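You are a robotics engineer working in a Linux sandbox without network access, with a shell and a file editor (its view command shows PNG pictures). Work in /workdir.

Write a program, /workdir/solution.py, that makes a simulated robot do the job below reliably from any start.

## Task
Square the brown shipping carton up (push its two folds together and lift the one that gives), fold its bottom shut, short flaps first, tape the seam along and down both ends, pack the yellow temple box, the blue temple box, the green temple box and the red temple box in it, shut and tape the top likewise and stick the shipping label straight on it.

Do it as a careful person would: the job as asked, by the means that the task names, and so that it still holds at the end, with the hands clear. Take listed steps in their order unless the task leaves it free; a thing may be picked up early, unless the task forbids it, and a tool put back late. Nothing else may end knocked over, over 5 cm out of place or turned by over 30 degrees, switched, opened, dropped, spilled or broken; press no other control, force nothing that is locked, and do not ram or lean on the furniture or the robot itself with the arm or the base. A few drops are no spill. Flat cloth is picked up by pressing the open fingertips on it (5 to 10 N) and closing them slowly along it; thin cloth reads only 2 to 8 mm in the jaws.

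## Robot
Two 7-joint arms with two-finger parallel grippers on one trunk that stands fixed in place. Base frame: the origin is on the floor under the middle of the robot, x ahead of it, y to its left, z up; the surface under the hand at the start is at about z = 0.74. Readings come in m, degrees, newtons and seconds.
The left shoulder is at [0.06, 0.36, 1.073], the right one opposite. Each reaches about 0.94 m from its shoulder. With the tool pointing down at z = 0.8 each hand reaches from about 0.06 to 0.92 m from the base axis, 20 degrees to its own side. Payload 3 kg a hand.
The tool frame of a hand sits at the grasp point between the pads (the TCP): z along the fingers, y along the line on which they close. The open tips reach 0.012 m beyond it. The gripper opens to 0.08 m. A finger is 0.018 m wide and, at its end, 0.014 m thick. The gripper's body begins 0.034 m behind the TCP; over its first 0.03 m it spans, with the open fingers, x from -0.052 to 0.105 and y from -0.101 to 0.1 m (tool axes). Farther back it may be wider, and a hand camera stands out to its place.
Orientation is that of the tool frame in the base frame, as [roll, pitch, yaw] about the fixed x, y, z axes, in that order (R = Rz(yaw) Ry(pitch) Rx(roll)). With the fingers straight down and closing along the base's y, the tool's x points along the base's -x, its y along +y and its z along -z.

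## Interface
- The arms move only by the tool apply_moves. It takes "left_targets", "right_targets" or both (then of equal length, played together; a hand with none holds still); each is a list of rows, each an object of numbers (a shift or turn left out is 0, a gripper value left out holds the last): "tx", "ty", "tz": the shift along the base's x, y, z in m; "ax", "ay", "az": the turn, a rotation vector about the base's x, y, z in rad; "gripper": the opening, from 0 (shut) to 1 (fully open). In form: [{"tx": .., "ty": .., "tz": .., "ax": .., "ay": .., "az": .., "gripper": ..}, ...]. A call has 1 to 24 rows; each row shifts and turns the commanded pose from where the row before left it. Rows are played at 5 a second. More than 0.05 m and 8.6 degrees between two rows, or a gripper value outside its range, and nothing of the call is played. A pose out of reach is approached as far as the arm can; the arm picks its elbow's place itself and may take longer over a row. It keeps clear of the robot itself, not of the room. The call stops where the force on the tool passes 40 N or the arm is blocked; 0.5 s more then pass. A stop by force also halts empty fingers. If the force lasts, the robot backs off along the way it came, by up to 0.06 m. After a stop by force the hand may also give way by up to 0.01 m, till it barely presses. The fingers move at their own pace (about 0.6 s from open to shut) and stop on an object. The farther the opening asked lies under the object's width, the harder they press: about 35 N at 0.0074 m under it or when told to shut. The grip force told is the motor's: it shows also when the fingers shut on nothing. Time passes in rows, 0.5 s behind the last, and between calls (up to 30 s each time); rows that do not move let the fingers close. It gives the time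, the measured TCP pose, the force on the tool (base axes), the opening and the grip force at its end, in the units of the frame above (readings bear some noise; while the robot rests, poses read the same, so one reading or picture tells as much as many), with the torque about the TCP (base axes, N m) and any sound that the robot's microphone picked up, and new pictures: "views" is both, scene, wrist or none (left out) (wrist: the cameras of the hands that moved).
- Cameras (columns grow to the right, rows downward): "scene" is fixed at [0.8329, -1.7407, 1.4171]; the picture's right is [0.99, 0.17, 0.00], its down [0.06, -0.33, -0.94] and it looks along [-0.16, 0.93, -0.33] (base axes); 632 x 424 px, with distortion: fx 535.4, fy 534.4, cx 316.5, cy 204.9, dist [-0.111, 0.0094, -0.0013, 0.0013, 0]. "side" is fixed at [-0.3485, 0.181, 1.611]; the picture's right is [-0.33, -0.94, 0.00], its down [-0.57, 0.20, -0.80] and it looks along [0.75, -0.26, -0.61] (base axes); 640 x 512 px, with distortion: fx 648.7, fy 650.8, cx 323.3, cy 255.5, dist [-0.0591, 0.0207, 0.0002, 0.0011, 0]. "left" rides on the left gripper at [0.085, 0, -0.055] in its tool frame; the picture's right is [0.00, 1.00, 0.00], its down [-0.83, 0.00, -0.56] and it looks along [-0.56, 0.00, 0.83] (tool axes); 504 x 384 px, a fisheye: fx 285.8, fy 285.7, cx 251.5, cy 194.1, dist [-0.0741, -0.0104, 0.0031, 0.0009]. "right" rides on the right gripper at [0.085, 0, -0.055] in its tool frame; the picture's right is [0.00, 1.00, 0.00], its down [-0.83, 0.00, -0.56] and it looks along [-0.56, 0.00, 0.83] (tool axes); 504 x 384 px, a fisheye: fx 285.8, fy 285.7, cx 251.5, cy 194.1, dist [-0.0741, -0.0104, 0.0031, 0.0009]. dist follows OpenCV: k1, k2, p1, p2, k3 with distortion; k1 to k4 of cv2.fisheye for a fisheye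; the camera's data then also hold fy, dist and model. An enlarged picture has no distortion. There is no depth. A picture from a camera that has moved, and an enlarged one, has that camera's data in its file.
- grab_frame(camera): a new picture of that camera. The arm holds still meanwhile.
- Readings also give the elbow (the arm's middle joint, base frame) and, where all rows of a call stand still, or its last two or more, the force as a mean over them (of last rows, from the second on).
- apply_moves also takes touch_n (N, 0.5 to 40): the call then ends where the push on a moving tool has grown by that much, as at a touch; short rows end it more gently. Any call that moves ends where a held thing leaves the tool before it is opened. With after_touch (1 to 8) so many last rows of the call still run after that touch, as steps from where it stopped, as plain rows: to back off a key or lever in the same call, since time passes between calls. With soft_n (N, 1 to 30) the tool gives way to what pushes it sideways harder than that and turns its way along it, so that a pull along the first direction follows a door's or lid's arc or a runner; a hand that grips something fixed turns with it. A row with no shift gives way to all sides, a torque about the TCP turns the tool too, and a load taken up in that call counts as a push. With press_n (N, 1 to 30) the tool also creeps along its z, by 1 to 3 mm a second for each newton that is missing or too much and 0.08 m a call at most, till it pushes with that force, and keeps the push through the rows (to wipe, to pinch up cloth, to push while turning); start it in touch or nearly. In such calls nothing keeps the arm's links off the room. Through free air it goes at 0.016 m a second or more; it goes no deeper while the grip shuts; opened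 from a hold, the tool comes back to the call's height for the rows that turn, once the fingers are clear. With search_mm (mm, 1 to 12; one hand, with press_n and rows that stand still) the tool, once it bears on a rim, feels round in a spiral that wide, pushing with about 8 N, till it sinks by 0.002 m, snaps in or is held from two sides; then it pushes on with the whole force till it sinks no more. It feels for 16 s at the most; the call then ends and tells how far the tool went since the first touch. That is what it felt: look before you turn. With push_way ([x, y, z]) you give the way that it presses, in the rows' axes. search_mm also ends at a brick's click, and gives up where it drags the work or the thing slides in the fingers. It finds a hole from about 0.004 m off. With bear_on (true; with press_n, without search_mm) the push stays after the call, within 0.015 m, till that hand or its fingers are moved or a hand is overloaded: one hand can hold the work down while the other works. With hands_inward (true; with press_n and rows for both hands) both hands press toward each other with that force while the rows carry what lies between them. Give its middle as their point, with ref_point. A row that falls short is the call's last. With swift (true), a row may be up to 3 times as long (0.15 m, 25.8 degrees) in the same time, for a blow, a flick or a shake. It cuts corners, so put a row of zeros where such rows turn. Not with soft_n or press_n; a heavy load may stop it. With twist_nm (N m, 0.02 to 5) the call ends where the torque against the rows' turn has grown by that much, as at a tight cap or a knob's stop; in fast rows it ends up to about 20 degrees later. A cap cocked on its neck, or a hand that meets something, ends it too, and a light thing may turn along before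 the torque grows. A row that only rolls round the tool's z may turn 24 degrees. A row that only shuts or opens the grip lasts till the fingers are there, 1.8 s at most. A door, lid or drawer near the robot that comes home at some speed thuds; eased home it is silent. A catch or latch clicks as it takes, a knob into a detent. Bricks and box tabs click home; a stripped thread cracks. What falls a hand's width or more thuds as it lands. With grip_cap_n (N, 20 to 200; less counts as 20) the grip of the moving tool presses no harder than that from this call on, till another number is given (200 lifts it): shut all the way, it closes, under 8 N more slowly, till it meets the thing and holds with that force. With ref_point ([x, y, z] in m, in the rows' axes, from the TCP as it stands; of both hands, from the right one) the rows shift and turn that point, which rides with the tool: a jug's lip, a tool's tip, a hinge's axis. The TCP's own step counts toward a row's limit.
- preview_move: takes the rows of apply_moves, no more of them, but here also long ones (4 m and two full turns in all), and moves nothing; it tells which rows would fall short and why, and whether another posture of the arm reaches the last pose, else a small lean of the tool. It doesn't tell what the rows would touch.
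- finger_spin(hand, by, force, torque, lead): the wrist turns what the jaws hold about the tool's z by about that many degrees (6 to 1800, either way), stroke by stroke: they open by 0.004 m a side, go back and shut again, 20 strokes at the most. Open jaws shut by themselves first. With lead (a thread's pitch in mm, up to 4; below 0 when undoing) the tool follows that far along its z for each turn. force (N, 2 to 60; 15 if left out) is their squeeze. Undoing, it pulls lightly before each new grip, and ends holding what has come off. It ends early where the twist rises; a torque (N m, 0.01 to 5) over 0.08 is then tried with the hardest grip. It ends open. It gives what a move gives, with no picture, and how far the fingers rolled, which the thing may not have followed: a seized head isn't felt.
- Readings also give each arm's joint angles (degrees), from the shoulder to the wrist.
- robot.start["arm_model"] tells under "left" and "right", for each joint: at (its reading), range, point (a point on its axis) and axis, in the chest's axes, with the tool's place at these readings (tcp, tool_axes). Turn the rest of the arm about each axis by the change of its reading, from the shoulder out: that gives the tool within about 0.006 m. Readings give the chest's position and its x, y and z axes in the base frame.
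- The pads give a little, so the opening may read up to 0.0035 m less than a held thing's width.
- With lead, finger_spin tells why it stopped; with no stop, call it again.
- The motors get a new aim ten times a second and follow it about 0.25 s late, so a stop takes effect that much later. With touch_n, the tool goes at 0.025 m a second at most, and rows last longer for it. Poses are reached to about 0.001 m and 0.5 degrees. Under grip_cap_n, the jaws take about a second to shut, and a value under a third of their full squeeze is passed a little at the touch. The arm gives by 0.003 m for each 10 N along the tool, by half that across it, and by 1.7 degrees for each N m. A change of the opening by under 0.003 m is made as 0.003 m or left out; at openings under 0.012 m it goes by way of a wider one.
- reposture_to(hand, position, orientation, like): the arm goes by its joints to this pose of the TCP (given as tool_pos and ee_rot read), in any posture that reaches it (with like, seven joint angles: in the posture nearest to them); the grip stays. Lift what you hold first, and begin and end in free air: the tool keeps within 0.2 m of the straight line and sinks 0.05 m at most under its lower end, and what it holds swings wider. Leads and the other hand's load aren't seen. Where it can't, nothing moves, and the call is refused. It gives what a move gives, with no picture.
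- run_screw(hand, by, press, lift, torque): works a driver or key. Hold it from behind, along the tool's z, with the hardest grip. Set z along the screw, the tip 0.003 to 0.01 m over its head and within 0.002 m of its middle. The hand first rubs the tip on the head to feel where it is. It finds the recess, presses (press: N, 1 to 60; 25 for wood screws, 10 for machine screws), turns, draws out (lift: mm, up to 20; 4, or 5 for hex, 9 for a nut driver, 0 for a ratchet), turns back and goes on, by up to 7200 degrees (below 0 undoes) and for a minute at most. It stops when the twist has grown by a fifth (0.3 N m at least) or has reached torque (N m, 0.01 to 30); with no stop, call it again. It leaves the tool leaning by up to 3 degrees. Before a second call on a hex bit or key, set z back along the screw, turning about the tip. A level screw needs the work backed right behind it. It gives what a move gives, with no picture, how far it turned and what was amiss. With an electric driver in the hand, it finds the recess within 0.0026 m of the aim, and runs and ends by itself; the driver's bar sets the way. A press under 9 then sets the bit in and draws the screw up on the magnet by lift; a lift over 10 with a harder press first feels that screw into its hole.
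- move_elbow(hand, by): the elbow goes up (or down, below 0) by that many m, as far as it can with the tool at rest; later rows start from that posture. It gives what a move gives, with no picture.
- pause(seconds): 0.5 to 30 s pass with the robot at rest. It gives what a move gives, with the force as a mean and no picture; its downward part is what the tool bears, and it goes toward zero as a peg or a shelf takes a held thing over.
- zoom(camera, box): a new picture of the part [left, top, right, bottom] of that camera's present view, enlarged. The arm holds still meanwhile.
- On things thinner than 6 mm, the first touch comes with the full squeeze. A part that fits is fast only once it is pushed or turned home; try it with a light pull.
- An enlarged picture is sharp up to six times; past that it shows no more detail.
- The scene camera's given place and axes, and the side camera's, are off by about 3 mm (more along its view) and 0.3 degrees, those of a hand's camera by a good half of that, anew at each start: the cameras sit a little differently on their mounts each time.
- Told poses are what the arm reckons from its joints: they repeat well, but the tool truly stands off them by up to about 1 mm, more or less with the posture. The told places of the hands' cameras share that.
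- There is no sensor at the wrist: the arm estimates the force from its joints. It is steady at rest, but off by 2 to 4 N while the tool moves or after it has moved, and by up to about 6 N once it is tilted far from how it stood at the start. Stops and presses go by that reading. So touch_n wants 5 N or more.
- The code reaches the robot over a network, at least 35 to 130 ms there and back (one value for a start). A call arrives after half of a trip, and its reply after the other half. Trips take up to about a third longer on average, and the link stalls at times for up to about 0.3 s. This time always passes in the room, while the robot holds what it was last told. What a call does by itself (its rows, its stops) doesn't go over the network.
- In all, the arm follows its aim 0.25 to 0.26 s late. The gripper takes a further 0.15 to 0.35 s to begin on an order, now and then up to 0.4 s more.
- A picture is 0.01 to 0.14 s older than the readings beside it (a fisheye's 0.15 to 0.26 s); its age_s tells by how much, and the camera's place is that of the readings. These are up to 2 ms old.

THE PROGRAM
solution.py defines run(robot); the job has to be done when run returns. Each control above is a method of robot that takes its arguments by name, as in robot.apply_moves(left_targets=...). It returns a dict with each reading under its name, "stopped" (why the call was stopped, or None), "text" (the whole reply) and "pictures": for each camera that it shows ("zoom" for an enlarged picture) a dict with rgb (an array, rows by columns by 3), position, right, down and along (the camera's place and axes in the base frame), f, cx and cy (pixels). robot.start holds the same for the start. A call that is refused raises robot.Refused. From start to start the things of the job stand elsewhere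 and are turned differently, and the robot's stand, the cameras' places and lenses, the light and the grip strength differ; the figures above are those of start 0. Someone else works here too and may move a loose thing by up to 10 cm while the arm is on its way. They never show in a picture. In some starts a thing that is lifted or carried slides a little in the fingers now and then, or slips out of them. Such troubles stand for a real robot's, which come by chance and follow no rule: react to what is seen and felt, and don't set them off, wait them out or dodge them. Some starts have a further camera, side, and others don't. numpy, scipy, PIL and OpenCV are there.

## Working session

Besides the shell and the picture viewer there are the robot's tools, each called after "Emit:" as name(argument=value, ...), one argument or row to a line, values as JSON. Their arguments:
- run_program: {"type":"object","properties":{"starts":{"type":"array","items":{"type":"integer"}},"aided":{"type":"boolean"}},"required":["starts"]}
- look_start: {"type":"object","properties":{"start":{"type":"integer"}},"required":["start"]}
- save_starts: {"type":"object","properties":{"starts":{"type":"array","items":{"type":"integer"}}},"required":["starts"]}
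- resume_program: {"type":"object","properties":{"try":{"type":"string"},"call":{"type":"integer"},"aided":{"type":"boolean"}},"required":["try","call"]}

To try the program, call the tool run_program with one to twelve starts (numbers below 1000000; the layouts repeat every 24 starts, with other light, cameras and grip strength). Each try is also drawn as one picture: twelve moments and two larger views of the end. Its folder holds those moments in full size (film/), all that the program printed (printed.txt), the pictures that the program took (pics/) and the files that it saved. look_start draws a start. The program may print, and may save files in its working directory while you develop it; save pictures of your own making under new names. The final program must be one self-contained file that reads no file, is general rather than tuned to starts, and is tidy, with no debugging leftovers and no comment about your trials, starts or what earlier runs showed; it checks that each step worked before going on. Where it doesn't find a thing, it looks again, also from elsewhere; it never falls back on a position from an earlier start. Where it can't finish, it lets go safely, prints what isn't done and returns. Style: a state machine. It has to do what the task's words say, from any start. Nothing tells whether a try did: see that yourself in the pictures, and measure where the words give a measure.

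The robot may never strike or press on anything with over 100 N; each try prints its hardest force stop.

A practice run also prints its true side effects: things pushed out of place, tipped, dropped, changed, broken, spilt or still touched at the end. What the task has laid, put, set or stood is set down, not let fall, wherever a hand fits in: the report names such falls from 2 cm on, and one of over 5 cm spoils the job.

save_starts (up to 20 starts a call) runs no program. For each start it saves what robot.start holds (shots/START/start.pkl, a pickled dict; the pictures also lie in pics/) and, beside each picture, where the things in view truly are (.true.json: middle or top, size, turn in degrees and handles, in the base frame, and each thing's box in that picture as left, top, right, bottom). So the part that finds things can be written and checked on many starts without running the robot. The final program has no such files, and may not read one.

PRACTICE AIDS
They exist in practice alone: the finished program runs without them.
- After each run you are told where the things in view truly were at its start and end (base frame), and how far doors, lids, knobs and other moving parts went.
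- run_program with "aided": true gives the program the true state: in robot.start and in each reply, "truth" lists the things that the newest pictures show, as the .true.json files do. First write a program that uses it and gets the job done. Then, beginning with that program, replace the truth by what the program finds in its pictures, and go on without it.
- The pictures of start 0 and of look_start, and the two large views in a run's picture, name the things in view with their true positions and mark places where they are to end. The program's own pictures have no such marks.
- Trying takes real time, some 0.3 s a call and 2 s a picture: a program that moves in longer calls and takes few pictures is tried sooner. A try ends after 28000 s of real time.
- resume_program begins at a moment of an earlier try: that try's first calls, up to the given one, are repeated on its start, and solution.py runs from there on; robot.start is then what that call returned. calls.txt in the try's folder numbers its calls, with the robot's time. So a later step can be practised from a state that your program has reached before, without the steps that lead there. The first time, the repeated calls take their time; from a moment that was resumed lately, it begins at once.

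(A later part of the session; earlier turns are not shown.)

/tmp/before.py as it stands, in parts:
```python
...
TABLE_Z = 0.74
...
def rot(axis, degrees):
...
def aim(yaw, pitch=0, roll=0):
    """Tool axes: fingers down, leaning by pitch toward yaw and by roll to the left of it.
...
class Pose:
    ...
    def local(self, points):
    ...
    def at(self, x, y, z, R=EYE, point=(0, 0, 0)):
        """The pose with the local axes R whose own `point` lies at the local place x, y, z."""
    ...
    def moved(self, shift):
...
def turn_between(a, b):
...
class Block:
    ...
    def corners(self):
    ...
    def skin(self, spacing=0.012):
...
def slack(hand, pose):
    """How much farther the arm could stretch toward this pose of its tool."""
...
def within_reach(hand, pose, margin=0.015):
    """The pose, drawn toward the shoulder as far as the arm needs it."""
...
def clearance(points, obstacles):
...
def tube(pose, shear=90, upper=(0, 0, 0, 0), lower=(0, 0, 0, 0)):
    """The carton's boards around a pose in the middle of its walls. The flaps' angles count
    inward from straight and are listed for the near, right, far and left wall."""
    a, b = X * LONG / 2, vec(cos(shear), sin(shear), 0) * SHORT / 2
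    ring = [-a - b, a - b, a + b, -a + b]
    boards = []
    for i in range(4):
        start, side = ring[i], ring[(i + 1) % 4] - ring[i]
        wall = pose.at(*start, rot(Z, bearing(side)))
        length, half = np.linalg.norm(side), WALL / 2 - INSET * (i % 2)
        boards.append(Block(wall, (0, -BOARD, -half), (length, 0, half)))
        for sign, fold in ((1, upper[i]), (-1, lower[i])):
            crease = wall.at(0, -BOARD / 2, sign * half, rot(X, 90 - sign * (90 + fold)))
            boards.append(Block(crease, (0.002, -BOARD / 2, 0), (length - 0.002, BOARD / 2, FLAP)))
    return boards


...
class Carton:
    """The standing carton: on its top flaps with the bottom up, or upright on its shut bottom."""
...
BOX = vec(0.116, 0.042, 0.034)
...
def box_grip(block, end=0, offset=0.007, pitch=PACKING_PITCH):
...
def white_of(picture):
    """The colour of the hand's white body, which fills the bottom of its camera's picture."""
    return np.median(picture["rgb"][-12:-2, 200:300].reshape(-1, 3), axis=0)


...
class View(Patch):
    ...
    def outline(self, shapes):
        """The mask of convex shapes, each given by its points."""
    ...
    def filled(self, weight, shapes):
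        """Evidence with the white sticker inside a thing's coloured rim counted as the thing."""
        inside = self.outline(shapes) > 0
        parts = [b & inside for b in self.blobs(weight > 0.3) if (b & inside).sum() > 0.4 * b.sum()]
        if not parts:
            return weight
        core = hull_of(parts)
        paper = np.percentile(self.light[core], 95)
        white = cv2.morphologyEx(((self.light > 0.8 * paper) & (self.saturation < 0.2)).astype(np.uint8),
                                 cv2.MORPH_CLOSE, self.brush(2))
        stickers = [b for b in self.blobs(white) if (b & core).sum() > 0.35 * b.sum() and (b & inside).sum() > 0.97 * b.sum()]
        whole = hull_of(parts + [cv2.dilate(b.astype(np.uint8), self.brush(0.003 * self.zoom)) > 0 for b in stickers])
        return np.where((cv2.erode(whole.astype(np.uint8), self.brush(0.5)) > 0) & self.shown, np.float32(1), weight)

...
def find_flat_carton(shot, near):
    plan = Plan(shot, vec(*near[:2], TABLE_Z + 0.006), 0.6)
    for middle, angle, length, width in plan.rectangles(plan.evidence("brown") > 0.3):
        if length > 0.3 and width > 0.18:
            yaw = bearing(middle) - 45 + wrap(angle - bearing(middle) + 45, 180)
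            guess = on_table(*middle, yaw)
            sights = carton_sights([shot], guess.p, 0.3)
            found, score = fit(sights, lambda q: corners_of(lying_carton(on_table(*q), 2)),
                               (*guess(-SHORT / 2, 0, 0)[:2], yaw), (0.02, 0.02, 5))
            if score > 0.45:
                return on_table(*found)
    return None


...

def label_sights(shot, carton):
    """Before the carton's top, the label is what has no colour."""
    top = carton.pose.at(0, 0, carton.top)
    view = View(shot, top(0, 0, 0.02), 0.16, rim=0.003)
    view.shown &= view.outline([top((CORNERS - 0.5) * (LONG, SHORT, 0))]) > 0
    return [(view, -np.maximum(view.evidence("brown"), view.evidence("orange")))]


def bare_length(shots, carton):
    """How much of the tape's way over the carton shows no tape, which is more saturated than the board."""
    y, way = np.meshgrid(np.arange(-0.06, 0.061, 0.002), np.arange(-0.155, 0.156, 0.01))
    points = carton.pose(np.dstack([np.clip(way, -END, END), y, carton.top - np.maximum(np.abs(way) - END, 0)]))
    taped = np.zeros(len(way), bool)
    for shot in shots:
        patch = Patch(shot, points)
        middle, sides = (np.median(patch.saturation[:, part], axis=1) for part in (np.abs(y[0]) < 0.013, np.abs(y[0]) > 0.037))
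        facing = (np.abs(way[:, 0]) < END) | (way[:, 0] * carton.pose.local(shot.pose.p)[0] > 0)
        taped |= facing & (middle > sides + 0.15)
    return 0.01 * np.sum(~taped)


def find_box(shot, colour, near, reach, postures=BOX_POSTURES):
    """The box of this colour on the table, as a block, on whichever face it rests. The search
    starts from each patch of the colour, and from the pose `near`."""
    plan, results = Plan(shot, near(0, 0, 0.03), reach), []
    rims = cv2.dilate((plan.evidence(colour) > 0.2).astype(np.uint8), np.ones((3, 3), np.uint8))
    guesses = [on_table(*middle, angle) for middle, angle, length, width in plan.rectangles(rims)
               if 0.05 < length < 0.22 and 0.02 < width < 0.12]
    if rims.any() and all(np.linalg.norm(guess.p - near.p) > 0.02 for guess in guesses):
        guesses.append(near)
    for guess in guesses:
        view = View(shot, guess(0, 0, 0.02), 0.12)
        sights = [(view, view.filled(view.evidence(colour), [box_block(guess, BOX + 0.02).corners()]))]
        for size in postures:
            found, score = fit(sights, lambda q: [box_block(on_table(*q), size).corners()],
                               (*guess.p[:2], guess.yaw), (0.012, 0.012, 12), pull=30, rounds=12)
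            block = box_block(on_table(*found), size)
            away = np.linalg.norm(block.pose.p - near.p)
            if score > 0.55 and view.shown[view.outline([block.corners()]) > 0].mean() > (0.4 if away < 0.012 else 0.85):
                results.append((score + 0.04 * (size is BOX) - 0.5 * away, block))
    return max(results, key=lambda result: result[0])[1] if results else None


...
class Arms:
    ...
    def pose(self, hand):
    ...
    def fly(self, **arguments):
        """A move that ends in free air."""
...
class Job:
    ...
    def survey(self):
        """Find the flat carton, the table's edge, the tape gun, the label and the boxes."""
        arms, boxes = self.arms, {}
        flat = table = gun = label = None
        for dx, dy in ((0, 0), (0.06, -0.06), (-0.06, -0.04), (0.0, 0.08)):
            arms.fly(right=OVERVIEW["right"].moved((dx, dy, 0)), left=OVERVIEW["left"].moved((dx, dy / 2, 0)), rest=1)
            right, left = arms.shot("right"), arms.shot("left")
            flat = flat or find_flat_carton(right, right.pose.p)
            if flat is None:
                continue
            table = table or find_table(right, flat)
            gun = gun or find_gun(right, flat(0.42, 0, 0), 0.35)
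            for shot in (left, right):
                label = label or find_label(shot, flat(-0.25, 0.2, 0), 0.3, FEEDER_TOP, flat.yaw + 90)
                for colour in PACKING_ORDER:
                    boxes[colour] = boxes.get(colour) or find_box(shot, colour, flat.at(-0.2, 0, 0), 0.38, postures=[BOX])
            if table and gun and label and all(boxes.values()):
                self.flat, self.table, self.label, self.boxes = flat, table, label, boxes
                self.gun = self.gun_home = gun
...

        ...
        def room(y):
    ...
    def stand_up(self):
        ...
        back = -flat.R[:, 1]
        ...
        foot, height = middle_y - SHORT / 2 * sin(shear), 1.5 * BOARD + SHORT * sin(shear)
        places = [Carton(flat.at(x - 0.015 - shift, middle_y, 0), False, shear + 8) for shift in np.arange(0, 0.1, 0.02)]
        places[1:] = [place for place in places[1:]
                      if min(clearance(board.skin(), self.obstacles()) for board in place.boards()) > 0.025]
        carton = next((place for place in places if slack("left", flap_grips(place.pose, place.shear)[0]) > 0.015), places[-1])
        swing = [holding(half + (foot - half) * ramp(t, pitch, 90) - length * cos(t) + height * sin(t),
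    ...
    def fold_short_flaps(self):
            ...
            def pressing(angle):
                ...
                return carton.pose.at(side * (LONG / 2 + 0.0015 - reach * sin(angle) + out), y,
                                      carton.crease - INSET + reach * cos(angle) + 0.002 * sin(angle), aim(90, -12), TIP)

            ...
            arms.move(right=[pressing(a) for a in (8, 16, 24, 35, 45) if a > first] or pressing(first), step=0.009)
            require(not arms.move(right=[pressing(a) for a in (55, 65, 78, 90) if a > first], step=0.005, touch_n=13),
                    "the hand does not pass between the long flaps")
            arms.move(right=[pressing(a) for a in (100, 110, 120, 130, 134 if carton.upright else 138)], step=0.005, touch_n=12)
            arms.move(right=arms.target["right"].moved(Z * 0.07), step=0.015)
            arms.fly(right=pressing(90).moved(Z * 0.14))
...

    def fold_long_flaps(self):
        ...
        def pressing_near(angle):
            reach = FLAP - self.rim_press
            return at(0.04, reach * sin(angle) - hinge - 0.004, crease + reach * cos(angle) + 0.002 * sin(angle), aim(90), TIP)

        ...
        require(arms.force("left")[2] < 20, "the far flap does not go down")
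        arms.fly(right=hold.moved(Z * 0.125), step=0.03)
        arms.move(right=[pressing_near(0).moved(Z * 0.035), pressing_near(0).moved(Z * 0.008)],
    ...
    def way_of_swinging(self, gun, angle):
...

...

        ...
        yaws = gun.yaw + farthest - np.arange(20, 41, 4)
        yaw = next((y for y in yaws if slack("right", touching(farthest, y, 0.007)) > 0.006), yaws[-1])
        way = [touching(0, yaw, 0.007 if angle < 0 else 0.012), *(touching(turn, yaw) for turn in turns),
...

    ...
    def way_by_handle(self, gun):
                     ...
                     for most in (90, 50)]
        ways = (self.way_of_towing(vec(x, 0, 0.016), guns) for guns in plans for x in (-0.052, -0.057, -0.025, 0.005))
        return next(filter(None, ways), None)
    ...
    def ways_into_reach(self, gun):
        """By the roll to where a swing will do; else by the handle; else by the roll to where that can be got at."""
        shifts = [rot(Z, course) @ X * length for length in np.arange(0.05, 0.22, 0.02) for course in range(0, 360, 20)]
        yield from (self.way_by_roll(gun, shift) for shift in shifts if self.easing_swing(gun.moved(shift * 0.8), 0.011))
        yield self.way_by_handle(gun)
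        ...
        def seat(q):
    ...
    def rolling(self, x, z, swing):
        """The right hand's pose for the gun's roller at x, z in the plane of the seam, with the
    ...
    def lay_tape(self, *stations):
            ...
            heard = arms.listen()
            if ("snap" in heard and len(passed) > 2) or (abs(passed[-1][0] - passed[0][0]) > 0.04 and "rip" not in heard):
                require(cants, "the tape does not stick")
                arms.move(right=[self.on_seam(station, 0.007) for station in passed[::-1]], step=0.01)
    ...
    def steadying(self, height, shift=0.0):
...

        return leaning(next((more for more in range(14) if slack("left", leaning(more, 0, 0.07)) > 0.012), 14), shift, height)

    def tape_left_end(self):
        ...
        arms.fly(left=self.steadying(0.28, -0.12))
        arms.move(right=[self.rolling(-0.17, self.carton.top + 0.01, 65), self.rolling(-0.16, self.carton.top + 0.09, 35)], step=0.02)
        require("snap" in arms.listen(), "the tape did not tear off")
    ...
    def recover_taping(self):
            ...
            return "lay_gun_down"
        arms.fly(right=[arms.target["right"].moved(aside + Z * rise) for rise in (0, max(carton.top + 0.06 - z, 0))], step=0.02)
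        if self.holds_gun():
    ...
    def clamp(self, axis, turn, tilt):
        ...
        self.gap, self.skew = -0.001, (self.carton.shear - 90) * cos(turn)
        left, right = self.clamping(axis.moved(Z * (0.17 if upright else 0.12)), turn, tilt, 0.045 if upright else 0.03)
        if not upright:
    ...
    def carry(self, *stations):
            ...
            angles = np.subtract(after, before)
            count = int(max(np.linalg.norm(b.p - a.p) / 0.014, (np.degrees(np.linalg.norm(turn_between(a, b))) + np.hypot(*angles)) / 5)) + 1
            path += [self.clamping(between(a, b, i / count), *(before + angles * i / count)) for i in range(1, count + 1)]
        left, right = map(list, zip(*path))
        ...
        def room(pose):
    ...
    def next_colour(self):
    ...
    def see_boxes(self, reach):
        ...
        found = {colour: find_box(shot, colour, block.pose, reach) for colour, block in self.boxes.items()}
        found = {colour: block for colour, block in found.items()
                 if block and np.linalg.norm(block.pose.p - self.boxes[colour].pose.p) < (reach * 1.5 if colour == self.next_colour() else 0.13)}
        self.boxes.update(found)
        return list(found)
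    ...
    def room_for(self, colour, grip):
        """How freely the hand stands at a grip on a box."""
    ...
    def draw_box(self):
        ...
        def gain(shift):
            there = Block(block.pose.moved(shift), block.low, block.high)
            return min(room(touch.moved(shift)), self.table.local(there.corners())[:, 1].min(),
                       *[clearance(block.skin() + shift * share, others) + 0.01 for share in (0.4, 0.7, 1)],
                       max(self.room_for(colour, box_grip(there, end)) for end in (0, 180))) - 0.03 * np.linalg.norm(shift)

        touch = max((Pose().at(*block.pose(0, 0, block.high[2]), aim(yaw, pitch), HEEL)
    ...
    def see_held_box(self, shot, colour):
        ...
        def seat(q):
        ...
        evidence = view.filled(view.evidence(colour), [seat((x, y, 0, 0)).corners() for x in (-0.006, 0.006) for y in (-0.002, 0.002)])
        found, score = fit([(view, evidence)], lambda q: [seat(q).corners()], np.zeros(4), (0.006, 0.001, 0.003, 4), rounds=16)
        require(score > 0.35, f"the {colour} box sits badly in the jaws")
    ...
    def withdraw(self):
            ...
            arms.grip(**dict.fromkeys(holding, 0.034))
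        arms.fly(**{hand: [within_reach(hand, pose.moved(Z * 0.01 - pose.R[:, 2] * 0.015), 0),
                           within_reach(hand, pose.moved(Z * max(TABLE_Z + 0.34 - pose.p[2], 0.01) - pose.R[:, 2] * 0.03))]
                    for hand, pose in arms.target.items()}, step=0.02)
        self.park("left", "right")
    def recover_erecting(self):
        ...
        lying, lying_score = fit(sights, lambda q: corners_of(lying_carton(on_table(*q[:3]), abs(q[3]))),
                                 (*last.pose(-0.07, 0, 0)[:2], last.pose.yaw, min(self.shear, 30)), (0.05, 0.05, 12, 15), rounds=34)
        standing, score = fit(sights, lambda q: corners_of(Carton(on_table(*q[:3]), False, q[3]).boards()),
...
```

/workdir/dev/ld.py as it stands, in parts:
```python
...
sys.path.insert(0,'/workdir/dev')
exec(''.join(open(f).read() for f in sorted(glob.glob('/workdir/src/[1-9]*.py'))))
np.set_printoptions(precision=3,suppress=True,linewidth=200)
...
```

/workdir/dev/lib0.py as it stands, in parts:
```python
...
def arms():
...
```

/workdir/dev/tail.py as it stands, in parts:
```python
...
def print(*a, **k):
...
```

```bash
cd /workdir; python3 - <<'E'
import ast
def brk(path, line, before, indent):
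    """break the given line just before the text `before` (last occurrence), continuing at column of `indent` (a marker text or int)"""
    L=open(path).read().split('\n'); s=L[line-1]
    i=s.rindex(before)
    col=indent if isinstance(indent,int) else s.index(indent)
    L[line-1]=s[:i].rstrip()+'\n'+' '*col+s[i:]
    edits.setdefault(path,{})[line]=L[line-1]
edits={}
V,J,T,P,Lb,R=['src/'+n for n in ('30_vision.py','50_job.py','60_tape.py','70_pack.py','80_label.py','90_run.py')]
brk(V,119,'if (b & core)','b for b')
brk(V,248,'for part in','np.median')
brk(J,195,'for shift in','Carton(flat')
brk(J,198,'if slack("left"','place for place')
brk(J,282,'aim(90, -12)','carton.crease')
brk(J,292,'step=0.005','right=')
brk(J,311,'crease + reach','0.04, reach')
brk(T,97,'if self.easing','self.way_by_roll')
brk(T,277,'shift, height','next(')
brk(T,294,'self.rolling(-0.16','self.rolling(-0.17')
brk(T,369,'for rise in','arms.target')
brk(P,47,'for i in','self.clamping')
brk(P,194,'for course in','rot(Z')
brk(P,199,'step=0.005','right=')
brk(P,210,'for y in','for x in')
brk(P,249,'for x in','seat((x')
brk(P,250,'np.zeros(4)','[(view')
brk(P,275,'step=0.03','right=')
brk(Lb,58,'lambda q','label_sights')
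brk(Lb,80,'lambda q','label_sights')
brk(R,24,'(0.05, 0.05, 12','(*last')
for path,e in edits.items():
    L=open(path).read().split('\n')
    for k,v in e.items(): L[k-1]=v
    open(path,'w').write('\n'.join(L))
E
FINAL=1 ./build.sh; python3 -c "
import ast
print(ast.dump(ast.parse(open('/tmp/before.py').read()))==ast.dump(ast.parse(open('/workdir/solution.py').read())))"
python3 - <<'E'
def sub(path,a,b):
    s=open(path).read(); assert s.count(a)==1,(path,a); open(path,'w').write(s.replace(a,b))
import os; os.chdir('/workdir/src')
sub('30_vision.py','''            if score > 0.55 and view.shown[view.outline([block.corners()]) > 0].mean() > (0.4 if away < 0.012 else 0.85):
''','''            least_shown = 0.4 if away < 0.012 else 0.85
            if score > 0.55 and view.shown[view.outline([block.corners()]) > 0].mean() > least_shown:
''')
sub('50_job.py','''                    boxes[colour] = boxes.get(colour) or find_box(shot, colour, flat.at(-0.2, 0, 0), 0.38, postures=[BOX])
''','''                    boxes[colour] = (boxes.get(colour)
                                     or find_box(shot, colour, flat.at(-0.2, 0, 0), 0.38, postures=[BOX]))
''')
sub('60_tape.py','''            if ("snap" in heard and len(passed) > 2) or (abs(passed[-1][0] - passed[0][0]) > 0.04 and "rip" not in heard):
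''','''            silent = abs(passed[-1][0] - passed[0][0]) > 0.04 and "rip" not in heard
            if silent or ("snap" in heard and len(passed) > 2):
''')
sub('70_pack.py','''            count = int(max(np.linalg.norm(b.p - a.p) / 0.014, (np.degrees(np.linalg.norm(turn_between(a, b))) + np.hypot(*angles)) / 5)) + 1
''','''            turn = np.degrees(np.linalg.norm(turn_between(a, b))) + np.hypot(*angles)
            count = int(max(np.linalg.norm(b.p - a.p) / 0.014, turn / 5)) + 1
''')
sub('70_pack.py','''        found = {colour: block for colour, block in found.items()
                 if block and np.linalg.norm(block.pose.p - self.boxes[colour].pose.p) < (reach * 1.5 if colour == self.next_colour() else 0.13)}
''','''        farthest = {self.next_colour(): reach * 1.5}
        found = {colour: block for colour, block in found.items()
                 if block and np.linalg.norm(block.pose.p - self.boxes[colour].pose.p) < farthest.get(colour, 0.13)}
''')
sub('70_pack.py','''            return min(room(touch.moved(shift)), self.table.local(there.corners())[:, 1].min(),
                       *[clearance(block.skin() + shift * share, others) + 0.01 for share in (0.4, 0.7, 1)],
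                       max(self.room_for(colour, box_grip(there, end)) for end in (0, 180))) - 0.03 * np.linalg.norm(shift)
''','''            free = min(room(touch.moved(shift)), self.table.local(there.corners())[:, 1].min(),
                       *[clearance(block.skin() + shift * share, others) + 0.01 for share in (0.4, 0.7, 1)],
                       max(self.room_for(colour, box_grip(there, end)) for end in (0, 180)))
            return free - 0.03 * np.linalg.norm(shift)
''')
sub('90_run.py','''        arms.fly(**{hand: [within_reach(hand, pose.moved(Z * 0.01 - pose.R[:, 2] * 0.015), 0),
                           within_reach(hand, pose.moved(Z * max(TABLE_Z + 0.34 - pose.p[2], 0.01) - pose.R[:, 2] * 0.03))]
''','''        rise = {hand: max(TABLE_Z + 0.34 - pose.p[2], 0.01) for hand, pose in arms.target.items()}
        arms.fly(**{hand: [within_reach(hand, pose.moved(Z * 0.01 - pose.R[:, 2] * 0.015), 0),
                           within_reach(hand, pose.moved(Z * rise[hand] - pose.R[:, 2] * 0.03))]
''')
E
cd /workdir; FINAL=1 ./build.sh; awk 'length>120{print FILENAME":"FNR":"$0}' src/*.py; diff /tmp/before.py solution.py | grep '^>' ; grep -n "see_boxes" solution.py
```

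```text
2102 solution.py
True
2109 solution.py
>         stickers = [b for b in self.blobs(white)
>                     if (b & core).sum() > 0.35 * b.sum() and (b & inside).sum() > 0.97 * b.sum()]
>         middle, sides = (np.median(patch.saturation[:, part], axis=1)
>                          for part in (np.abs(y[0]) < 0.013, np.abs(y[0]) > 0.037))
>             least_shown = 0.4 if away < 0.012 else 0.85
>             if score > 0.55 and view.shown[view.outline([block.corners()]) > 0].mean() > least_shown:
>                     boxes[colour] = (boxes.get(colour)
>                                      or find_box(shot, colour, flat.at(-0.2, 0, 0), 0.38, postures=[BOX]))
>         places = [Carton(flat.at(x - 0.015 - shift, middle_y, 0), False, shear + 8)
>                   for shift in np.arange(0, 0.1, 0.02)]
>         carton = next((place for place in places
>                        if slack("left", flap_grips(place.pose, place.shear)[0]) > 0.015), places[-1])
>                                       carton.crease - INSET + reach * cos(angle) + 0.002 * sin(angle),
>                                       aim(90, -12), TIP)
>             arms.move(right=[pressing(a) for a in (100, 110, 120, 130, 134 if carton.upright else 138)],
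>                       step=0.005, touch_n=12)
>             return at(0.04, reach * sin(angle) - hinge - 0.004,
>                       crease + reach * cos(angle) + 0.002 * sin(angle), aim(90), TIP)
>         yield from (self.way_by_roll(gun, shift) for shift in shifts
>                     if self.easing_swing(gun.moved(shift * 0.8), 0.011))
>             silent = abs(passed[-1][0] - passed[0][0]) > 0.04 and "rip" not in heard
>             if silent or ("snap" in heard and len(passed) > 2):
>         return leaning(next((more for more in range(14) if slack("left", leaning(more, 0, 0.07)) > 0.012), 14),
>                        shift, height)
>         arms.move(right=[self.rolling(-0.17, self.carton.top + 0.01, 65),
>                          self.rolling(-0.16, self.carton.top + 0.09, 35)], step=0.02)
>         arms.fly(right=[arms.target["right"].moved(aside + Z * rise)
>                         for rise in (0, max(carton.top + 0.06 - z, 0))], step=0.02)
>             turn = np.degrees(np.linalg.norm(turn_between(a, b))) + np.hypot(*angles)
>             count = int(max(np.linalg.norm(b.p - a.p) / 0.014, turn / 5)) + 1
>             path += [self.clamping(between(a, b, i / count), *(before + angles * i / count))
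>                      for i in range(1, count + 1)]
>         farthest = {self.next_colour(): reach * 1.5}
>                  if block and np.linalg.norm(block.pose.p - self.boxes[colour].pose.p) < farthest.get(colour, 0.13)}
>             free = min(room(touch.moved(shift)), self.table.local(there.corners())[:, 1].min(),
>                        max(self.room_for(colour, box_grip(there, end)) for end in (0, 180)))
>             return free - 0.03 * np.linalg.norm(shift)
>         shift = max((rot(Z, course) @ X * length for length in (0.03, 0.06, 0.1, 0.14)
>                      for course in range(0, 360, 30)), key=gain)
>         arms.move(right=[arms.target["right"].moved(shift * share - Z * 0.0015) for share in (0, 1)],
>                   step=0.005, touch_n=20)
>                   for x in self.table.local(self.carton.pose.p)[0] - np.arange(0.24, 0.4, 0.03)
>                   for y in np.arange(0.09, 0.25, 0.03)]
>         evidence = view.filled(view.evidence(colour), [seat((x, y, 0, 0)).corners()
>                                                        for x in (-0.006, 0.006) for y in (-0.002, 0.002)])
>         found, score = fit([(view, evidence)], lambda q: [seat(q).corners()],
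>                            np.zeros(4), (0.006, 0.001, 0.003, 4), rounds=16)
>         arms.move(right=between(arms.target["right"], Pose(view.p, arms.target["right"].R), 0.15).moved(Z * 0.17),
>                   step=0.03)
>         found, score = fit(label_sights(arms.shot("left"), self.carton),
>                            lambda q: [hanging(q)((CORNERS - 0.5) * LABEL)],
>         found, score = fit(label_sights(shot, self.carton),
>                            lambda q: [goal.at(*q[:2], 0, rot(Z, q[2]))((CORNERS - 0.5) * LABEL)],
>         rise = {hand: max(TABLE_Z + 0.34 - pose.p[2], 0.01) for hand, pose in arms.target.items()}
>                            within_reach(hand, pose.moved(Z * rise[hand] - pose.R[:, 2] * 0.03))]
>                                  (*last.pose(-0.07, 0, 0)[:2], last.pose.yaw, min(self.shear, 30)),
>                                  (0.05, 0.05, 12, 15), rounds=34)
1628:    def see_boxes(self, reach):
1649:            if colour in self.see_boxes(0.26):
1683:            hidden = colour not in self.see_boxes(0.18)
```

```bash
cd /workdir; mkdir -p hist/src_108 && cp src/*.py hist/src_108/ && tail -5 solution.py; md5sum solution.py
```

```text
            state = getattr(job, state)()
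        except Trouble as trouble:
            print(f"{state}: {trouble}")
            state = RECOVERY.get(state, "give_up")
    print("Not done: " + "; ".join(job.to_do) if job.to_do else "The carton is packed, taped and labelled.")
fd94ade2f4aa78a123a811697eb3c48f  solution.py
```

Emit:
run_program(
  starts=[204,205,206,207,208,209,210,211,212,213,214,215],
)

```text
start 204: the program ran to its end; ended at 1041 s after 501 calls; force stops 0; side effects: none; picture: runs/108_start204/film.png
truly, at the start (base frame, m): brown shipping carton middle [0.628, -0.2, 0.742], turned -34.0 degrees; yellow temple box middle [0.456, -0.097, 0.757], turned 40.0 degrees; brown shipping carton inside top [0.604, -0.237, 0.828], turned -34.0 degrees; blue temple box middle [0.365, -0.044, 0.757], turned -12.0 degrees; green temple box middle [0.564, -0.006, 0.757], turned 57.0 degrees; red temple box middle [0.488, 0.042, 0.757], turned 48.0 degrees; shipping label middle [0.618, 0.144, 0.815], turned -30.0 degrees; brown shipping carton left bottom flap middle [0.549, -0.255, 0.749], turned to 0.0 degrees (shut 90.0, open 0.0); brown shipping carton front bottom flap middle [0.576, -0.278, 0.742], turned to 0.0 degrees (shut 90.0, open 0.0); brown shipping carton left wall middle [0.599, -0.18, 0.749], turned to 2.0 degrees (shut 90.0, open 0.0); label feeder middle [0.631, 0.166, 0.777], turned -30.0 degrees; brown shipping carton left top flap middle [0.649, -0.106, 0.749], turned to 0.0 degrees (shut 90.0, open 0.0); brown shipping carton back bottom flap middle [0.717, -0.372, 0.752], turned to 0.0 degrees (shut 90.0, open 0.0); brown shipping carton front top flap middle [0.681, -0.122, 0.742], turned to 0.0 degrees (shut 90.0, open 0.0); brown shipping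 carton back wall middle [0.77, -0.294, 0.752], turned to 178.0 degrees (shut 90.0, open 0.0); brown shipping carton right bottom flap middle [0.749, -0.389, 0.745], turned to -0.0 degrees (shut 90.0, open 0.0)
truly, at the end (base frame, m): brown shipping carton middle [0.697, -0.179, 0.792], turned -59.0 degrees; yellow temple box middle [0.585, -0.135, 0.764], turned 34.0 degrees; brown shipping carton inside top [0.622, -0.224, 0.748], turned -59.0 degrees; blue temple box middle [0.682, -0.301, 0.764], turned -150.0 degrees; green temple box middle [0.608, -0.171, 0.764], turned 34.0 degrees; red temple box middle [0.647, -0.231, 0.762], turned 33.0 degrees; shipping label middle [0.667, -0.22, 0.846], turned 30.0 degrees; brown shipping carton back top flap middle [0.588, -0.251, 0.843], turned to 90.0 degrees (shut 90.0, open 0.0); brown shipping carton right top flap middle [0.663, -0.294, 0.839], turned to 89.9 degrees (shut 90.0, open 0.0); brown shipping carton back wall middle [0.551, -0.273, 0.792], turned to 91.9 degrees (shut 90.0, open 0.0); brown shipping carton right wall middle [0.686, -0.331, 0.792], turned to 88.1 degrees (shut 90.0, open 0.0); brown shipping carton front top flap middle [0.66, -0.202, 0.843], turned to 90.2 degrees (shut 90.0, open 0.0)
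truly, parts that move: brown shipping carton left bottom flap turns from 90 (shut) to 0 (open) degrees: 0 at the start, -0.2 to 131.8 on the way, 89.7 at the end; brown shipping carton front bottom flap turns from 90 (shut) to 0 (open) degrees: 0 at the start, -1.4 to 90.3 on the way, 90 at the end; brown shipping carton left wall turns from 90 (shut) to 0 (open) degrees: 2 at the start, 2 to 132 on the way, 88.1 at the end; brown shipping carton left top flap turns from 90 (shut) to 0 (open) degrees: 0 at the start, -0.8 to 131.5 on the way, 89.9 at the end; brown shipping carton back bottom flap turns from 90 (shut) to 0 (open) degrees: 0 at the start, -5.2 to 90.3 on the way, 90 at the end; brown shipping carton front top flap turns from 90 (shut) to 0 (open) degrees: 0 at the start, -2.3 to 90.4 on the way, 90.2 at the end; brown shipping carton back wall turns from 90 (shut) to 0 (open) degrees: 178 at the start, 48 to 178 on the way, 91.9 at the end; brown shipping carton right bottom flap turns from 90 (shut) to 0 (open) degrees: -0 at the start, -0.6 to 131.2 on the way, 89.7 at the end
The carton is packed, taped and labelled.

start 205: the program ran to its end; ended at 1059 s after 498 calls; force stops 0; side effects: none; picture: runs/108_start205/film.png
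truly, at the start (base frame, m): brown shipping carton middle [0.574, -0.239, 0.742], turned -45.0 degrees; yellow temple box middle [0.404, -0.193, 0.757], turned 51.0 degrees; brown shipping carton inside top [0.543, -0.271, 0.828], turned -45.0 degrees; blue temple box middle [0.284, -0.128, 0.757], turned 143.0 degrees; green temple box middle [0.493, -0.059, 0.757], turned 46.0 degrees; red temple box middle [0.436, -0.002, 0.757], turned 43.0 degrees; shipping label middle [0.564, 0.069, 0.815], turned -45.0 degrees; brown shipping carton back bottom flap middle [0.628, -0.425, 0.752], turned to 0.0 degrees (shut 90.0, open 0.0); brown shipping carton right bottom flap middle [0.656, -0.448, 0.745], turned to -0.0 degrees (shut 90.0, open 0.0); brown shipping carton front bottom flap middle [0.508, -0.305, 0.742], turned to 0.0 degrees (shut 90.0, open 0.0); label feeder middle [0.582, 0.087, 0.777], turned -45.0 degrees; brown shipping carton left bottom flap middle [0.486, -0.278, 0.749], turned to 0.0 degrees (shut 90.0, open 0.0); brown shipping carton back wall middle [0.694, -0.359, 0.752], turned to 178.0 degrees (shut 90.0, open 0.0); brown shipping carton right wall middle [0.719, -0.384, 0.745], turned to 2.0 degrees (shut 90.0, open 0.0); brown shipping carton left wall middle [0.549, -0.214, 0.749], turned to 2.0 degrees (shut 90.0, open 0.0); brown shipping carton back top flap middle [0.761, -0.293, 0.752], turned to 0.0 degrees (shut 90.0, open 0.0)
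truly, at the end (base frame, m): brown shipping carton middle [0.627, -0.25, 0.792], turned -60.0 degrees; yellow temple box middle [0.51, -0.207, 0.764], turned 32.0 degrees; brown shipping carton inside top [0.552, -0.294, 0.748], turned -60.0 degrees; blue temple box middle [0.606, -0.359, 0.764], turned 29.0 degrees; green temple box middle [0.538, -0.239, 0.764], turned -147.0 degrees; red temple box middle [0.574, -0.298, 0.76], turned 31.0 degrees; shipping label middle [0.599, -0.29, 0.845], turned 31.0 degrees; brown shipping carton right top flap middle [0.592, -0.365, 0.839], turned to 89.9 degrees (shut 90.0, open 0.0); brown shipping carton back top flap middle [0.516, -0.32, 0.843], turned to 90.0 degrees (shut 90.0, open 0.0); brown shipping carton right wall middle [0.614, -0.401, 0.792], turned to 88.2 degrees (shut 90.0, open 0.0); brown shipping carton back wall middle [0.479, -0.342, 0.792], turned to 91.8 degrees (shut 90.0, open 0.0); brown shipping carton front top flap middle [0.589, -0.272, 0.843], turned to 90.1 degrees (shut 90.0, open 0.0); brown shipping carton left top flap middle [0.514, -0.227, 0.839], turned to 89.9 degrees (shut 90.0, open 0.0); brown shipping carton right bottom flap middle [0.592, -0.365, 0.745], turned to 89.7 degrees (shut 90.0, open 0.0); brown shipping carton back bottom flap middle [0.516, -0.32, 0.742], turned to 90.0 degrees (shut 90.0, open 0.0)
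truly, parts that move: brown shipping carton back bottom flap turns from 90 (shut) to 0 (open) degrees: 0 at the start, -5.2 to 90.3 on the way, 90 at the end; brown shipping carton right bottom flap turns from 90 (shut) to 0 (open) degrees: -0 at the start, -0.1 to 131.2 on the way, 89.7 at the end; brown shipping carton front bottom flap turns from 90 (shut) to 0 (open) degrees: 0 at the start, -1.5 to 90.3 on the way, 90 at the end; brown shipping carton left bottom flap turns from 90 (shut) to 0 (open) degrees: 0 at the start, -0.3 to 130.1 on the way, 89.7 at the end; brown shipping carton back wall turns from 90 (shut) to 0 (open) degrees: 178 at the start, 47.5 to 178 on the way, 91.8 at the end; brown shipping carton right wall turns from 90 (shut) to 0 (open) degrees: 2 at the start, 2 to 132.5 on the way, 88.2 at the end; brown shipping carton left wall turns from 90 (shut) to 0 (open) degrees: 2 at the start, 2 to 132.5 on the way, 88.2 at the end; brown shipping carton back top flap turns from 90 (shut) to 0 (open) degrees: 0 at the start, -0.1 to 90.3 on the way, 90 at the end
The carton is packed, taped and labelled.

start 206: the program ran to its end; ended at 1090 s after 518 calls; force stops 0; side effects: none; picture: runs/108_start206/film.png
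truly, at the start (base frame, m): brown shipping carton middle [0.645, -0.168, 0.742], turned -45.0 degrees; yellow temple box middle [0.457, -0.094, 0.757], turned 47.0 degrees; brown shipping carton inside top [0.613, -0.2, 0.828], turned -45.0 degrees; blue temple box middle [0.401, -0.038, 0.757], turned 43.0 degrees; green temple box middle [0.564, 0.012, 0.757], turned 46.0 degrees; red temple box middle [0.496, 0.114, 0.757], turned -112.0 degrees; shipping label middle [0.634, 0.139, 0.815], turned -45.0 degrees; label feeder middle [0.653, 0.158, 0.777], turned -45.0 degrees; brown shipping carton left bottom flap middle [0.556, -0.207, 0.749], turned to 0.0 degrees (shut 90.0, open 0.0); brown shipping carton front bottom flap middle [0.578, -0.235, 0.742], turned to 0.0 degrees (shut 90.0, open 0.0); brown shipping carton left wall middle [0.62, -0.144, 0.749], turned to 2.0 degrees (shut 90.0, open 0.0); brown shipping carton back bottom flap middle [0.699, -0.355, 0.752], turned to 0.0 degrees (shut 90.0, open 0.0); brown shipping carton right bottom flap middle [0.726, -0.377, 0.745], turned to -0.0 degrees (shut 90.0, open 0.0); brown shipping carton left top flap middle [0.684, -0.08, 0.749], turned to 0.0 degrees (shut 90.0, open 0.0); brown shipping carton back wall middle [0.765, -0.289, 0.752], turned to 178.0 degrees (shut 90.0, open 0.0); brown shipping carton front top flap middle [0.711, -0.102, 0.742], turned to 0.0 degrees (shut 90.0, open 0.0)
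truly, at the end (base frame, m): brown shipping carton middle [0.696, -0.18, 0.792], turned -60.0 degrees; yellow temple box middle [0.584, -0.134, 0.764], turned 32.0 degrees; brown shipping carton inside top [0.621, -0.224, 0.748], turned -60.0 degrees; blue temple box middle [0.678, -0.298, 0.764], turned 27.0 degrees; green temple box middle [0.604, -0.171, 0.764], turned 33.0 degrees; red temple box middle [0.644, -0.229, 0.762], turned -149.0 degrees; shipping label middle [0.669, -0.221, 0.845], turned 30.0 degrees; brown shipping carton back top flap middle [0.586, -0.251, 0.843], turned to 90.0 degrees (shut 90.0, open 0.0); brown shipping carton right top flap middle [0.661, -0.295, 0.839], turned to 89.9 degrees (shut 90.0, open 0.0); brown shipping carton back wall middle [0.549, -0.273, 0.792], turned to 92.2 degrees (shut 90.0, open 0.0); brown shipping carton right wall middle [0.684, -0.332, 0.792], turned to 87.8 degrees (shut 90.0, open 0.0); brown shipping carton front top flap middle [0.659, -0.202, 0.843], turned to 90.2 degrees (shut 90.0, open 0.0)
truly, parts that move: brown shipping carton left bottom flap turns from 90 (shut) to 0 (open) degrees: 0 at the start, 0 to 126.6 on the way, 89.7 at the end; brown shipping carton front bottom flap turns from 90 (shut) to 0 (open) degrees: 0 at the start, -1.4 to 90.3 on the way, 90 at the end; brown shipping carton left wall turns from 90 (shut) to 0 (open) degrees: 2 at the start, 2 to 132.3 on the way, 87.8 at the end; brown shipping carton back bottom flap turns from 90 (shut) to 0 (open) degrees: 0 at the start, -5.2 to 90.3 on the way, 90 at the end; brown shipping carton right bottom flap turns from 90 (shut) to 0 (open) degrees: -0 at the start, -0.4 to 131.8 on the way, 89.7 at the end; brown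 shipping carton left top flap turns from 90 (shut) to 0 (open) degrees: 0 at the start, -0.7 to 130.2 on the way, 89.9 at the end; brown shipping carton back wall turns from 90 (shut) to 0 (open) degrees: 178 at the start, 47.7 to 178 on the way, 92.2 at the end; brown shipping carton front top flap turns from 90 (shut) to 0 (open) degrees: 0 at the start, -5.6 to 90.3 on the way, 90.2 at the end
The carton is packed, taped and labelled.

start 207: the program ran to its end; ended at 1044 s after 520 calls; force stops 0; side effects: none; picture: runs/108_start207/film.png
truly, at the start (base frame, m): brown shipping carton middle [0.645, -0.168, 0.742], turned -45.0 degrees; yellow temple box middle [0.457, -0.094, 0.757], turned 47.0 degrees; brown shipping carton inside top [0.613, -0.2, 0.828], turned -45.0 degrees; blue temple box middle [0.368, -0.05, 0.757], turned 135.0 degrees; green temple box middle [0.554, 0.098, 0.757], turned 149.0 degrees; red temple box middle [0.46, 0.03, 0.757], turned -136.0 degrees; shipping label middle [0.634, 0.139, 0.815], turned -45.0 degrees; label feeder middle [0.653, 0.158, 0.777], turned -45.0 degrees; brown shipping carton front bottom flap middle [0.578, -0.235, 0.742], turned to 0.0 degrees (shut 90.0, open 0.0); brown shipping carton back bottom flap middle [0.699, -0.355, 0.752], turned to 0.0 degrees (shut 90.0, open 0.0); brown shipping carton left bottom flap middle [0.556, -0.207, 0.749], turned to 0.0 degrees (shut 90.0, open 0.0); brown shipping carton right bottom flap middle [0.726, -0.377, 0.745], turned to -0.0 degrees (shut 90.0, open 0.0); brown shipping carton left top flap middle [0.684, -0.08, 0.749], turned to 0.0 degrees (shut 90.0, open 0.0); brown shipping carton left wall middle [0.62,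 -0.144, 0.749], turned to 2.0 degrees (shut 90.0, open 0.0); brown shipping carton back wall middle [0.765, -0.289, 0.752], turned to 178.0 degrees (shut 90.0, open 0.0); brown shipping carton right wall middle [0.79, -0.314, 0.745], turned to 2.0 degrees (shut 90.0, open 0.0)
truly, at the end (base frame, m): brown shipping carton middle [0.692, -0.179, 0.792], turned -59.0 degrees; yellow temple box middle [0.581, -0.134, 0.764], turned 35.0 degrees; brown shipping carton inside top [0.617, -0.223, 0.748], turned -59.0 degrees; blue temple box middle [0.679, -0.3, 0.764], turned 29.0 degrees; green temple box middle [0.604, -0.169, 0.764], turned -145.0 degrees; red temple box middle [0.64, -0.231, 0.762], turned -148.0 degrees; shipping label middle [0.662, -0.217, 0.845], turned 30.0 degrees; brown shipping carton back top flap middle [0.583, -0.251, 0.843], turned to 90.0 degrees (shut 90.0, open 0.0); brown shipping carton right top flap middle [0.657, -0.294, 0.839], turned to 89.9 degrees (shut 90.0, open 0.0); brown shipping carton back wall middle [0.546, -0.273, 0.792], turned to 92.3 degrees (shut 90.0, open 0.0); brown shipping carton right wall middle [0.681, -0.33, 0.792], turned to 87.7 degrees (shut 90.0, open 0.0); brown shipping carton front top flap middle [0.654, -0.201, 0.843], turned to 90.2 degrees (shut 90.0, open 0.0)
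truly, parts that move: brown shipping carton front bottom flap turns from 90 (shut) to 0 (open) degrees: 0 at the start, -1.5 to 90.3 on the way, 90 at the end; brown shipping carton back bottom flap turns from 90 (shut) to 0 (open) degrees: 0 at the start, -10.6 to 90.3 on the way, 90 at the end; brown shipping carton left bottom flap turns from 90 (shut) to 0 (open) degrees: 0 at the start, -0.2 to 129.4 on the way, 89.7 at the end; brown shipping carton right bottom flap turns from 90 (shut) to 0 (open) degrees: -0 at the start, -0.5 to 131.2 on the way, 89.7 at the end; brown shipping carton left top flap turns from 90 (shut) to 0 (open) degrees: 0 at the start, -1 to 131.4 on the way, 89.9 at the end; brown shipping carton left wall turns from 90 (shut) to 0 (open) degrees: 2 at the start, 2 to 131.1 on the way, 87.7 at the end; brown shipping carton back wall turns from 90 (shut) to 0 (open) degrees: 178 at the start, 48.9 to 178 on the way, 92.3 at the end; brown shipping carton right wall turns from 90 (shut) to 0 (open) degrees: 2 at the start, 2 to 131.1 on the way, 87.7 at the end
The carton is packed, taped and labelled.

start 208: the program ran to its end; ended at 1148 s after 550 calls; force stops 0; side effects: none; picture: runs/108_start208/film.png
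truly, at the start (base frame, m): brown shipping carton middle [0.645, -0.168, 0.742], turned -45.0 degrees; yellow temple box middle [0.457, -0.094, 0.757], turned 47.0 degrees; brown shipping carton inside top [0.613, -0.2, 0.828], turned -45.0 degrees; blue temple box middle [0.4, -0.014, 0.757], turned 126.0 degrees; green temple box middle [0.564, 0.012, 0.757], turned 46.0 degrees; red temple box middle [0.507, 0.068, 0.757], turned 43.0 degrees; shipping label middle [0.634, 0.139, 0.815], turned -45.0 degrees; brown shipping carton left bottom flap middle [0.556, -0.207, 0.749], turned to 0.0 degrees (shut 90.0, open 0.0); brown shipping carton front bottom flap middle [0.578, -0.235, 0.742], turned to 0.0 degrees (shut 90.0, open 0.0); brown shipping carton left wall middle [0.62, -0.144, 0.749], turned to 2.0 degrees (shut 90.0, open 0.0); label feeder middle [0.653, 0.158, 0.777], turned -45.0 degrees; brown shipping carton back bottom flap middle [0.699, -0.355, 0.752], turned to 0.0 degrees (shut 90.0, open 0.0); brown shipping carton left top flap middle [0.684, -0.08, 0.749], turned to 0.0 degrees (shut 90.0, open 0.0); brown shipping carton front top flap middle [0.711, -0.102, 0.742], turned to 0.0 degrees (shut 90.0, open 0.0); brown shipping carton back wall middle [0.765, -0.289, 0.752], turned to 178.0 degrees (shut 90.0, open 0.0); brown shipping carton right bottom flap middle [0.726, -0.377, 0.745], turned to -0.0 degrees (shut 90.0, open 0.0)
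truly, at the end (base frame, m): brown shipping carton middle [0.695, -0.18, 0.792], turned -59.0 degrees; yellow temple box middle [0.584, -0.134, 0.764], turned -147.0 degrees; brown shipping carton inside top [0.621, -0.224, 0.748], turned -59.0 degrees; blue temple box middle [0.677, -0.288, 0.764], turned 29.0 degrees; green temple box middle [0.608, -0.169, 0.764], turned -147.0 degrees; red temple box middle [0.642, -0.229, 0.76], turned 31.0 degrees; shipping label middle [0.667, -0.22, 0.845], turned 31.0 degrees; brown shipping carton back top flap middle [0.586, -0.252, 0.843], turned to 90.0 degrees (shut 90.0, open 0.0); brown shipping carton right top flap middle [0.661, -0.296, 0.839], turned to 89.9 degrees (shut 90.0, open 0.0); brown shipping carton back wall middle [0.549, -0.274, 0.792], turned to 92.1 degrees (shut 90.0, open 0.0); brown shipping carton right wall middle [0.684, -0.332, 0.792], turned to 87.9 degrees (shut 90.0, open 0.0); brown shipping carton front top flap middle [0.658, -0.202, 0.843], turned to 90.1 degrees (shut 90.0, open 0.0)
truly, parts that move: brown shipping carton left bottom flap turns from 90 (shut) to 0 (open) degrees: 0 at the start, 0 to 129.5 on the way, 89.7 at the end; brown shipping carton front bottom flap turns from 90 (shut) to 0 (open) degrees: 0 at the start, -1.3 to 90.3 on the way, 90 at the end; brown shipping carton left wall turns from 90 (shut) to 0 (open) degrees: 2 at the start, 2 to 131.4 on the way, 87.9 at the end; brown shipping carton back bottom flap turns from 90 (shut) to 0 (open) degrees: 0 at the start, -4.8 to 90.3 on the way, 90 at the end; brown shipping carton left top flap turns from 90 (shut) to 0 (open) degrees: 0 at the start, -0.9 to 131.4 on the way, 89.9 at the end; brown shipping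 carton front top flap turns from 90 (shut) to 0 (open) degrees: 0 at the start, -2.7 to 90.3 on the way, 90.1 at the end; brown shipping carton back wall turns from 90 (shut) to 0 (open) degrees: 178 at the start, 48.6 to 178 on the way, 92.1 at the end; brown shipping carton right bottom flap turns from 90 (shut) to 0 (open) degrees: -0 at the start, -0 to 131.9 on the way, 89.7 at the end
pick_box: a finger meets something at the yellow box
The carton is packed, taped and labelled.

start 209: the program ran to its end; ended at 1045 s after 497 calls; force stops 0; side effects: none; picture: runs/108_start209/film.png
truly, at the start (base frame, m): brown shipping carton middle [0.645, -0.168, 0.742], turned -45.0 degrees; yellow temple box middle [0.457, -0.094, 0.757], turned 47.0 degrees; brown shipping carton inside top [0.613, -0.2, 0.828], turned -45.0 degrees; blue temple box middle [0.401, -0.038, 0.757], turned 43.0 degrees; green temple box middle [0.564, 0.012, 0.757], turned 46.0 degrees; red temple box middle [0.468, 0.083, 0.757], turned -145.0 degrees; shipping label middle [0.634, 0.139, 0.815], turned -45.0 degrees; label feeder middle [0.653, 0.158, 0.777], turned -45.0 degrees; brown shipping carton left bottom flap middle [0.556, -0.207, 0.749], turned to 0.0 degrees (shut 90.0, open 0.0); brown shipping carton front bottom flap middle [0.578, -0.235, 0.742], turned to 0.0 degrees (shut 90.0, open 0.0); brown shipping carton left wall middle [0.62, -0.144, 0.749], turned to 2.0 degrees (shut 90.0, open 0.0); brown shipping carton back bottom flap middle [0.699, -0.355, 0.752], turned to 0.0 degrees (shut 90.0, open 0.0); brown shipping carton left top flap middle [0.684, -0.08, 0.749], turned to 0.0 degrees (shut 90.0, open 0.0); brown shipping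 carton right bottom flap middle [0.726, -0.377, 0.745], turned to -0.0 degrees (shut 90.0, open 0.0); brown shipping carton back wall middle [0.765, -0.289, 0.752], turned to 178.0 degrees (shut 90.0, open 0.0); brown shipping carton front top flap middle [0.711, -0.102, 0.742], turned to 0.0 degrees (shut 90.0, open 0.0)
truly, at the end (base frame, m): brown shipping carton middle [0.698, -0.176, 0.792], turned -59.0 degrees; yellow temple box middle [0.588, -0.131, 0.764], turned -146.0 degrees; brown shipping carton inside top [0.624, -0.221, 0.748], turned -59.0 degrees; blue temple box middle [0.681, -0.299, 0.764], turned 28.0 degrees; green temple box middle [0.609, -0.168, 0.764], turned -146.0 degrees; red temple box middle [0.644, -0.227, 0.762], turned -148.0 degrees; shipping label middle [0.672, -0.214, 0.845], turned 31.0 degrees; brown shipping carton back top flap middle [0.59, -0.249, 0.843], turned to 90.0 degrees (shut 90.0, open 0.0); brown shipping carton right top flap middle [0.664, -0.292, 0.839], turned to 89.9 degrees (shut 90.0, open 0.0); brown shipping carton back wall middle [0.552, -0.271, 0.792], turned to 92.2 degrees (shut 90.0, open 0.0); brown shipping carton right wall middle [0.688, -0.328, 0.792], turned to 87.8 degrees (shut 90.0, open 0.0); brown shipping carton front top flap middle [0.661, -0.198, 0.843], turned to 90.1 degrees (shut 90.0, open 0.0)
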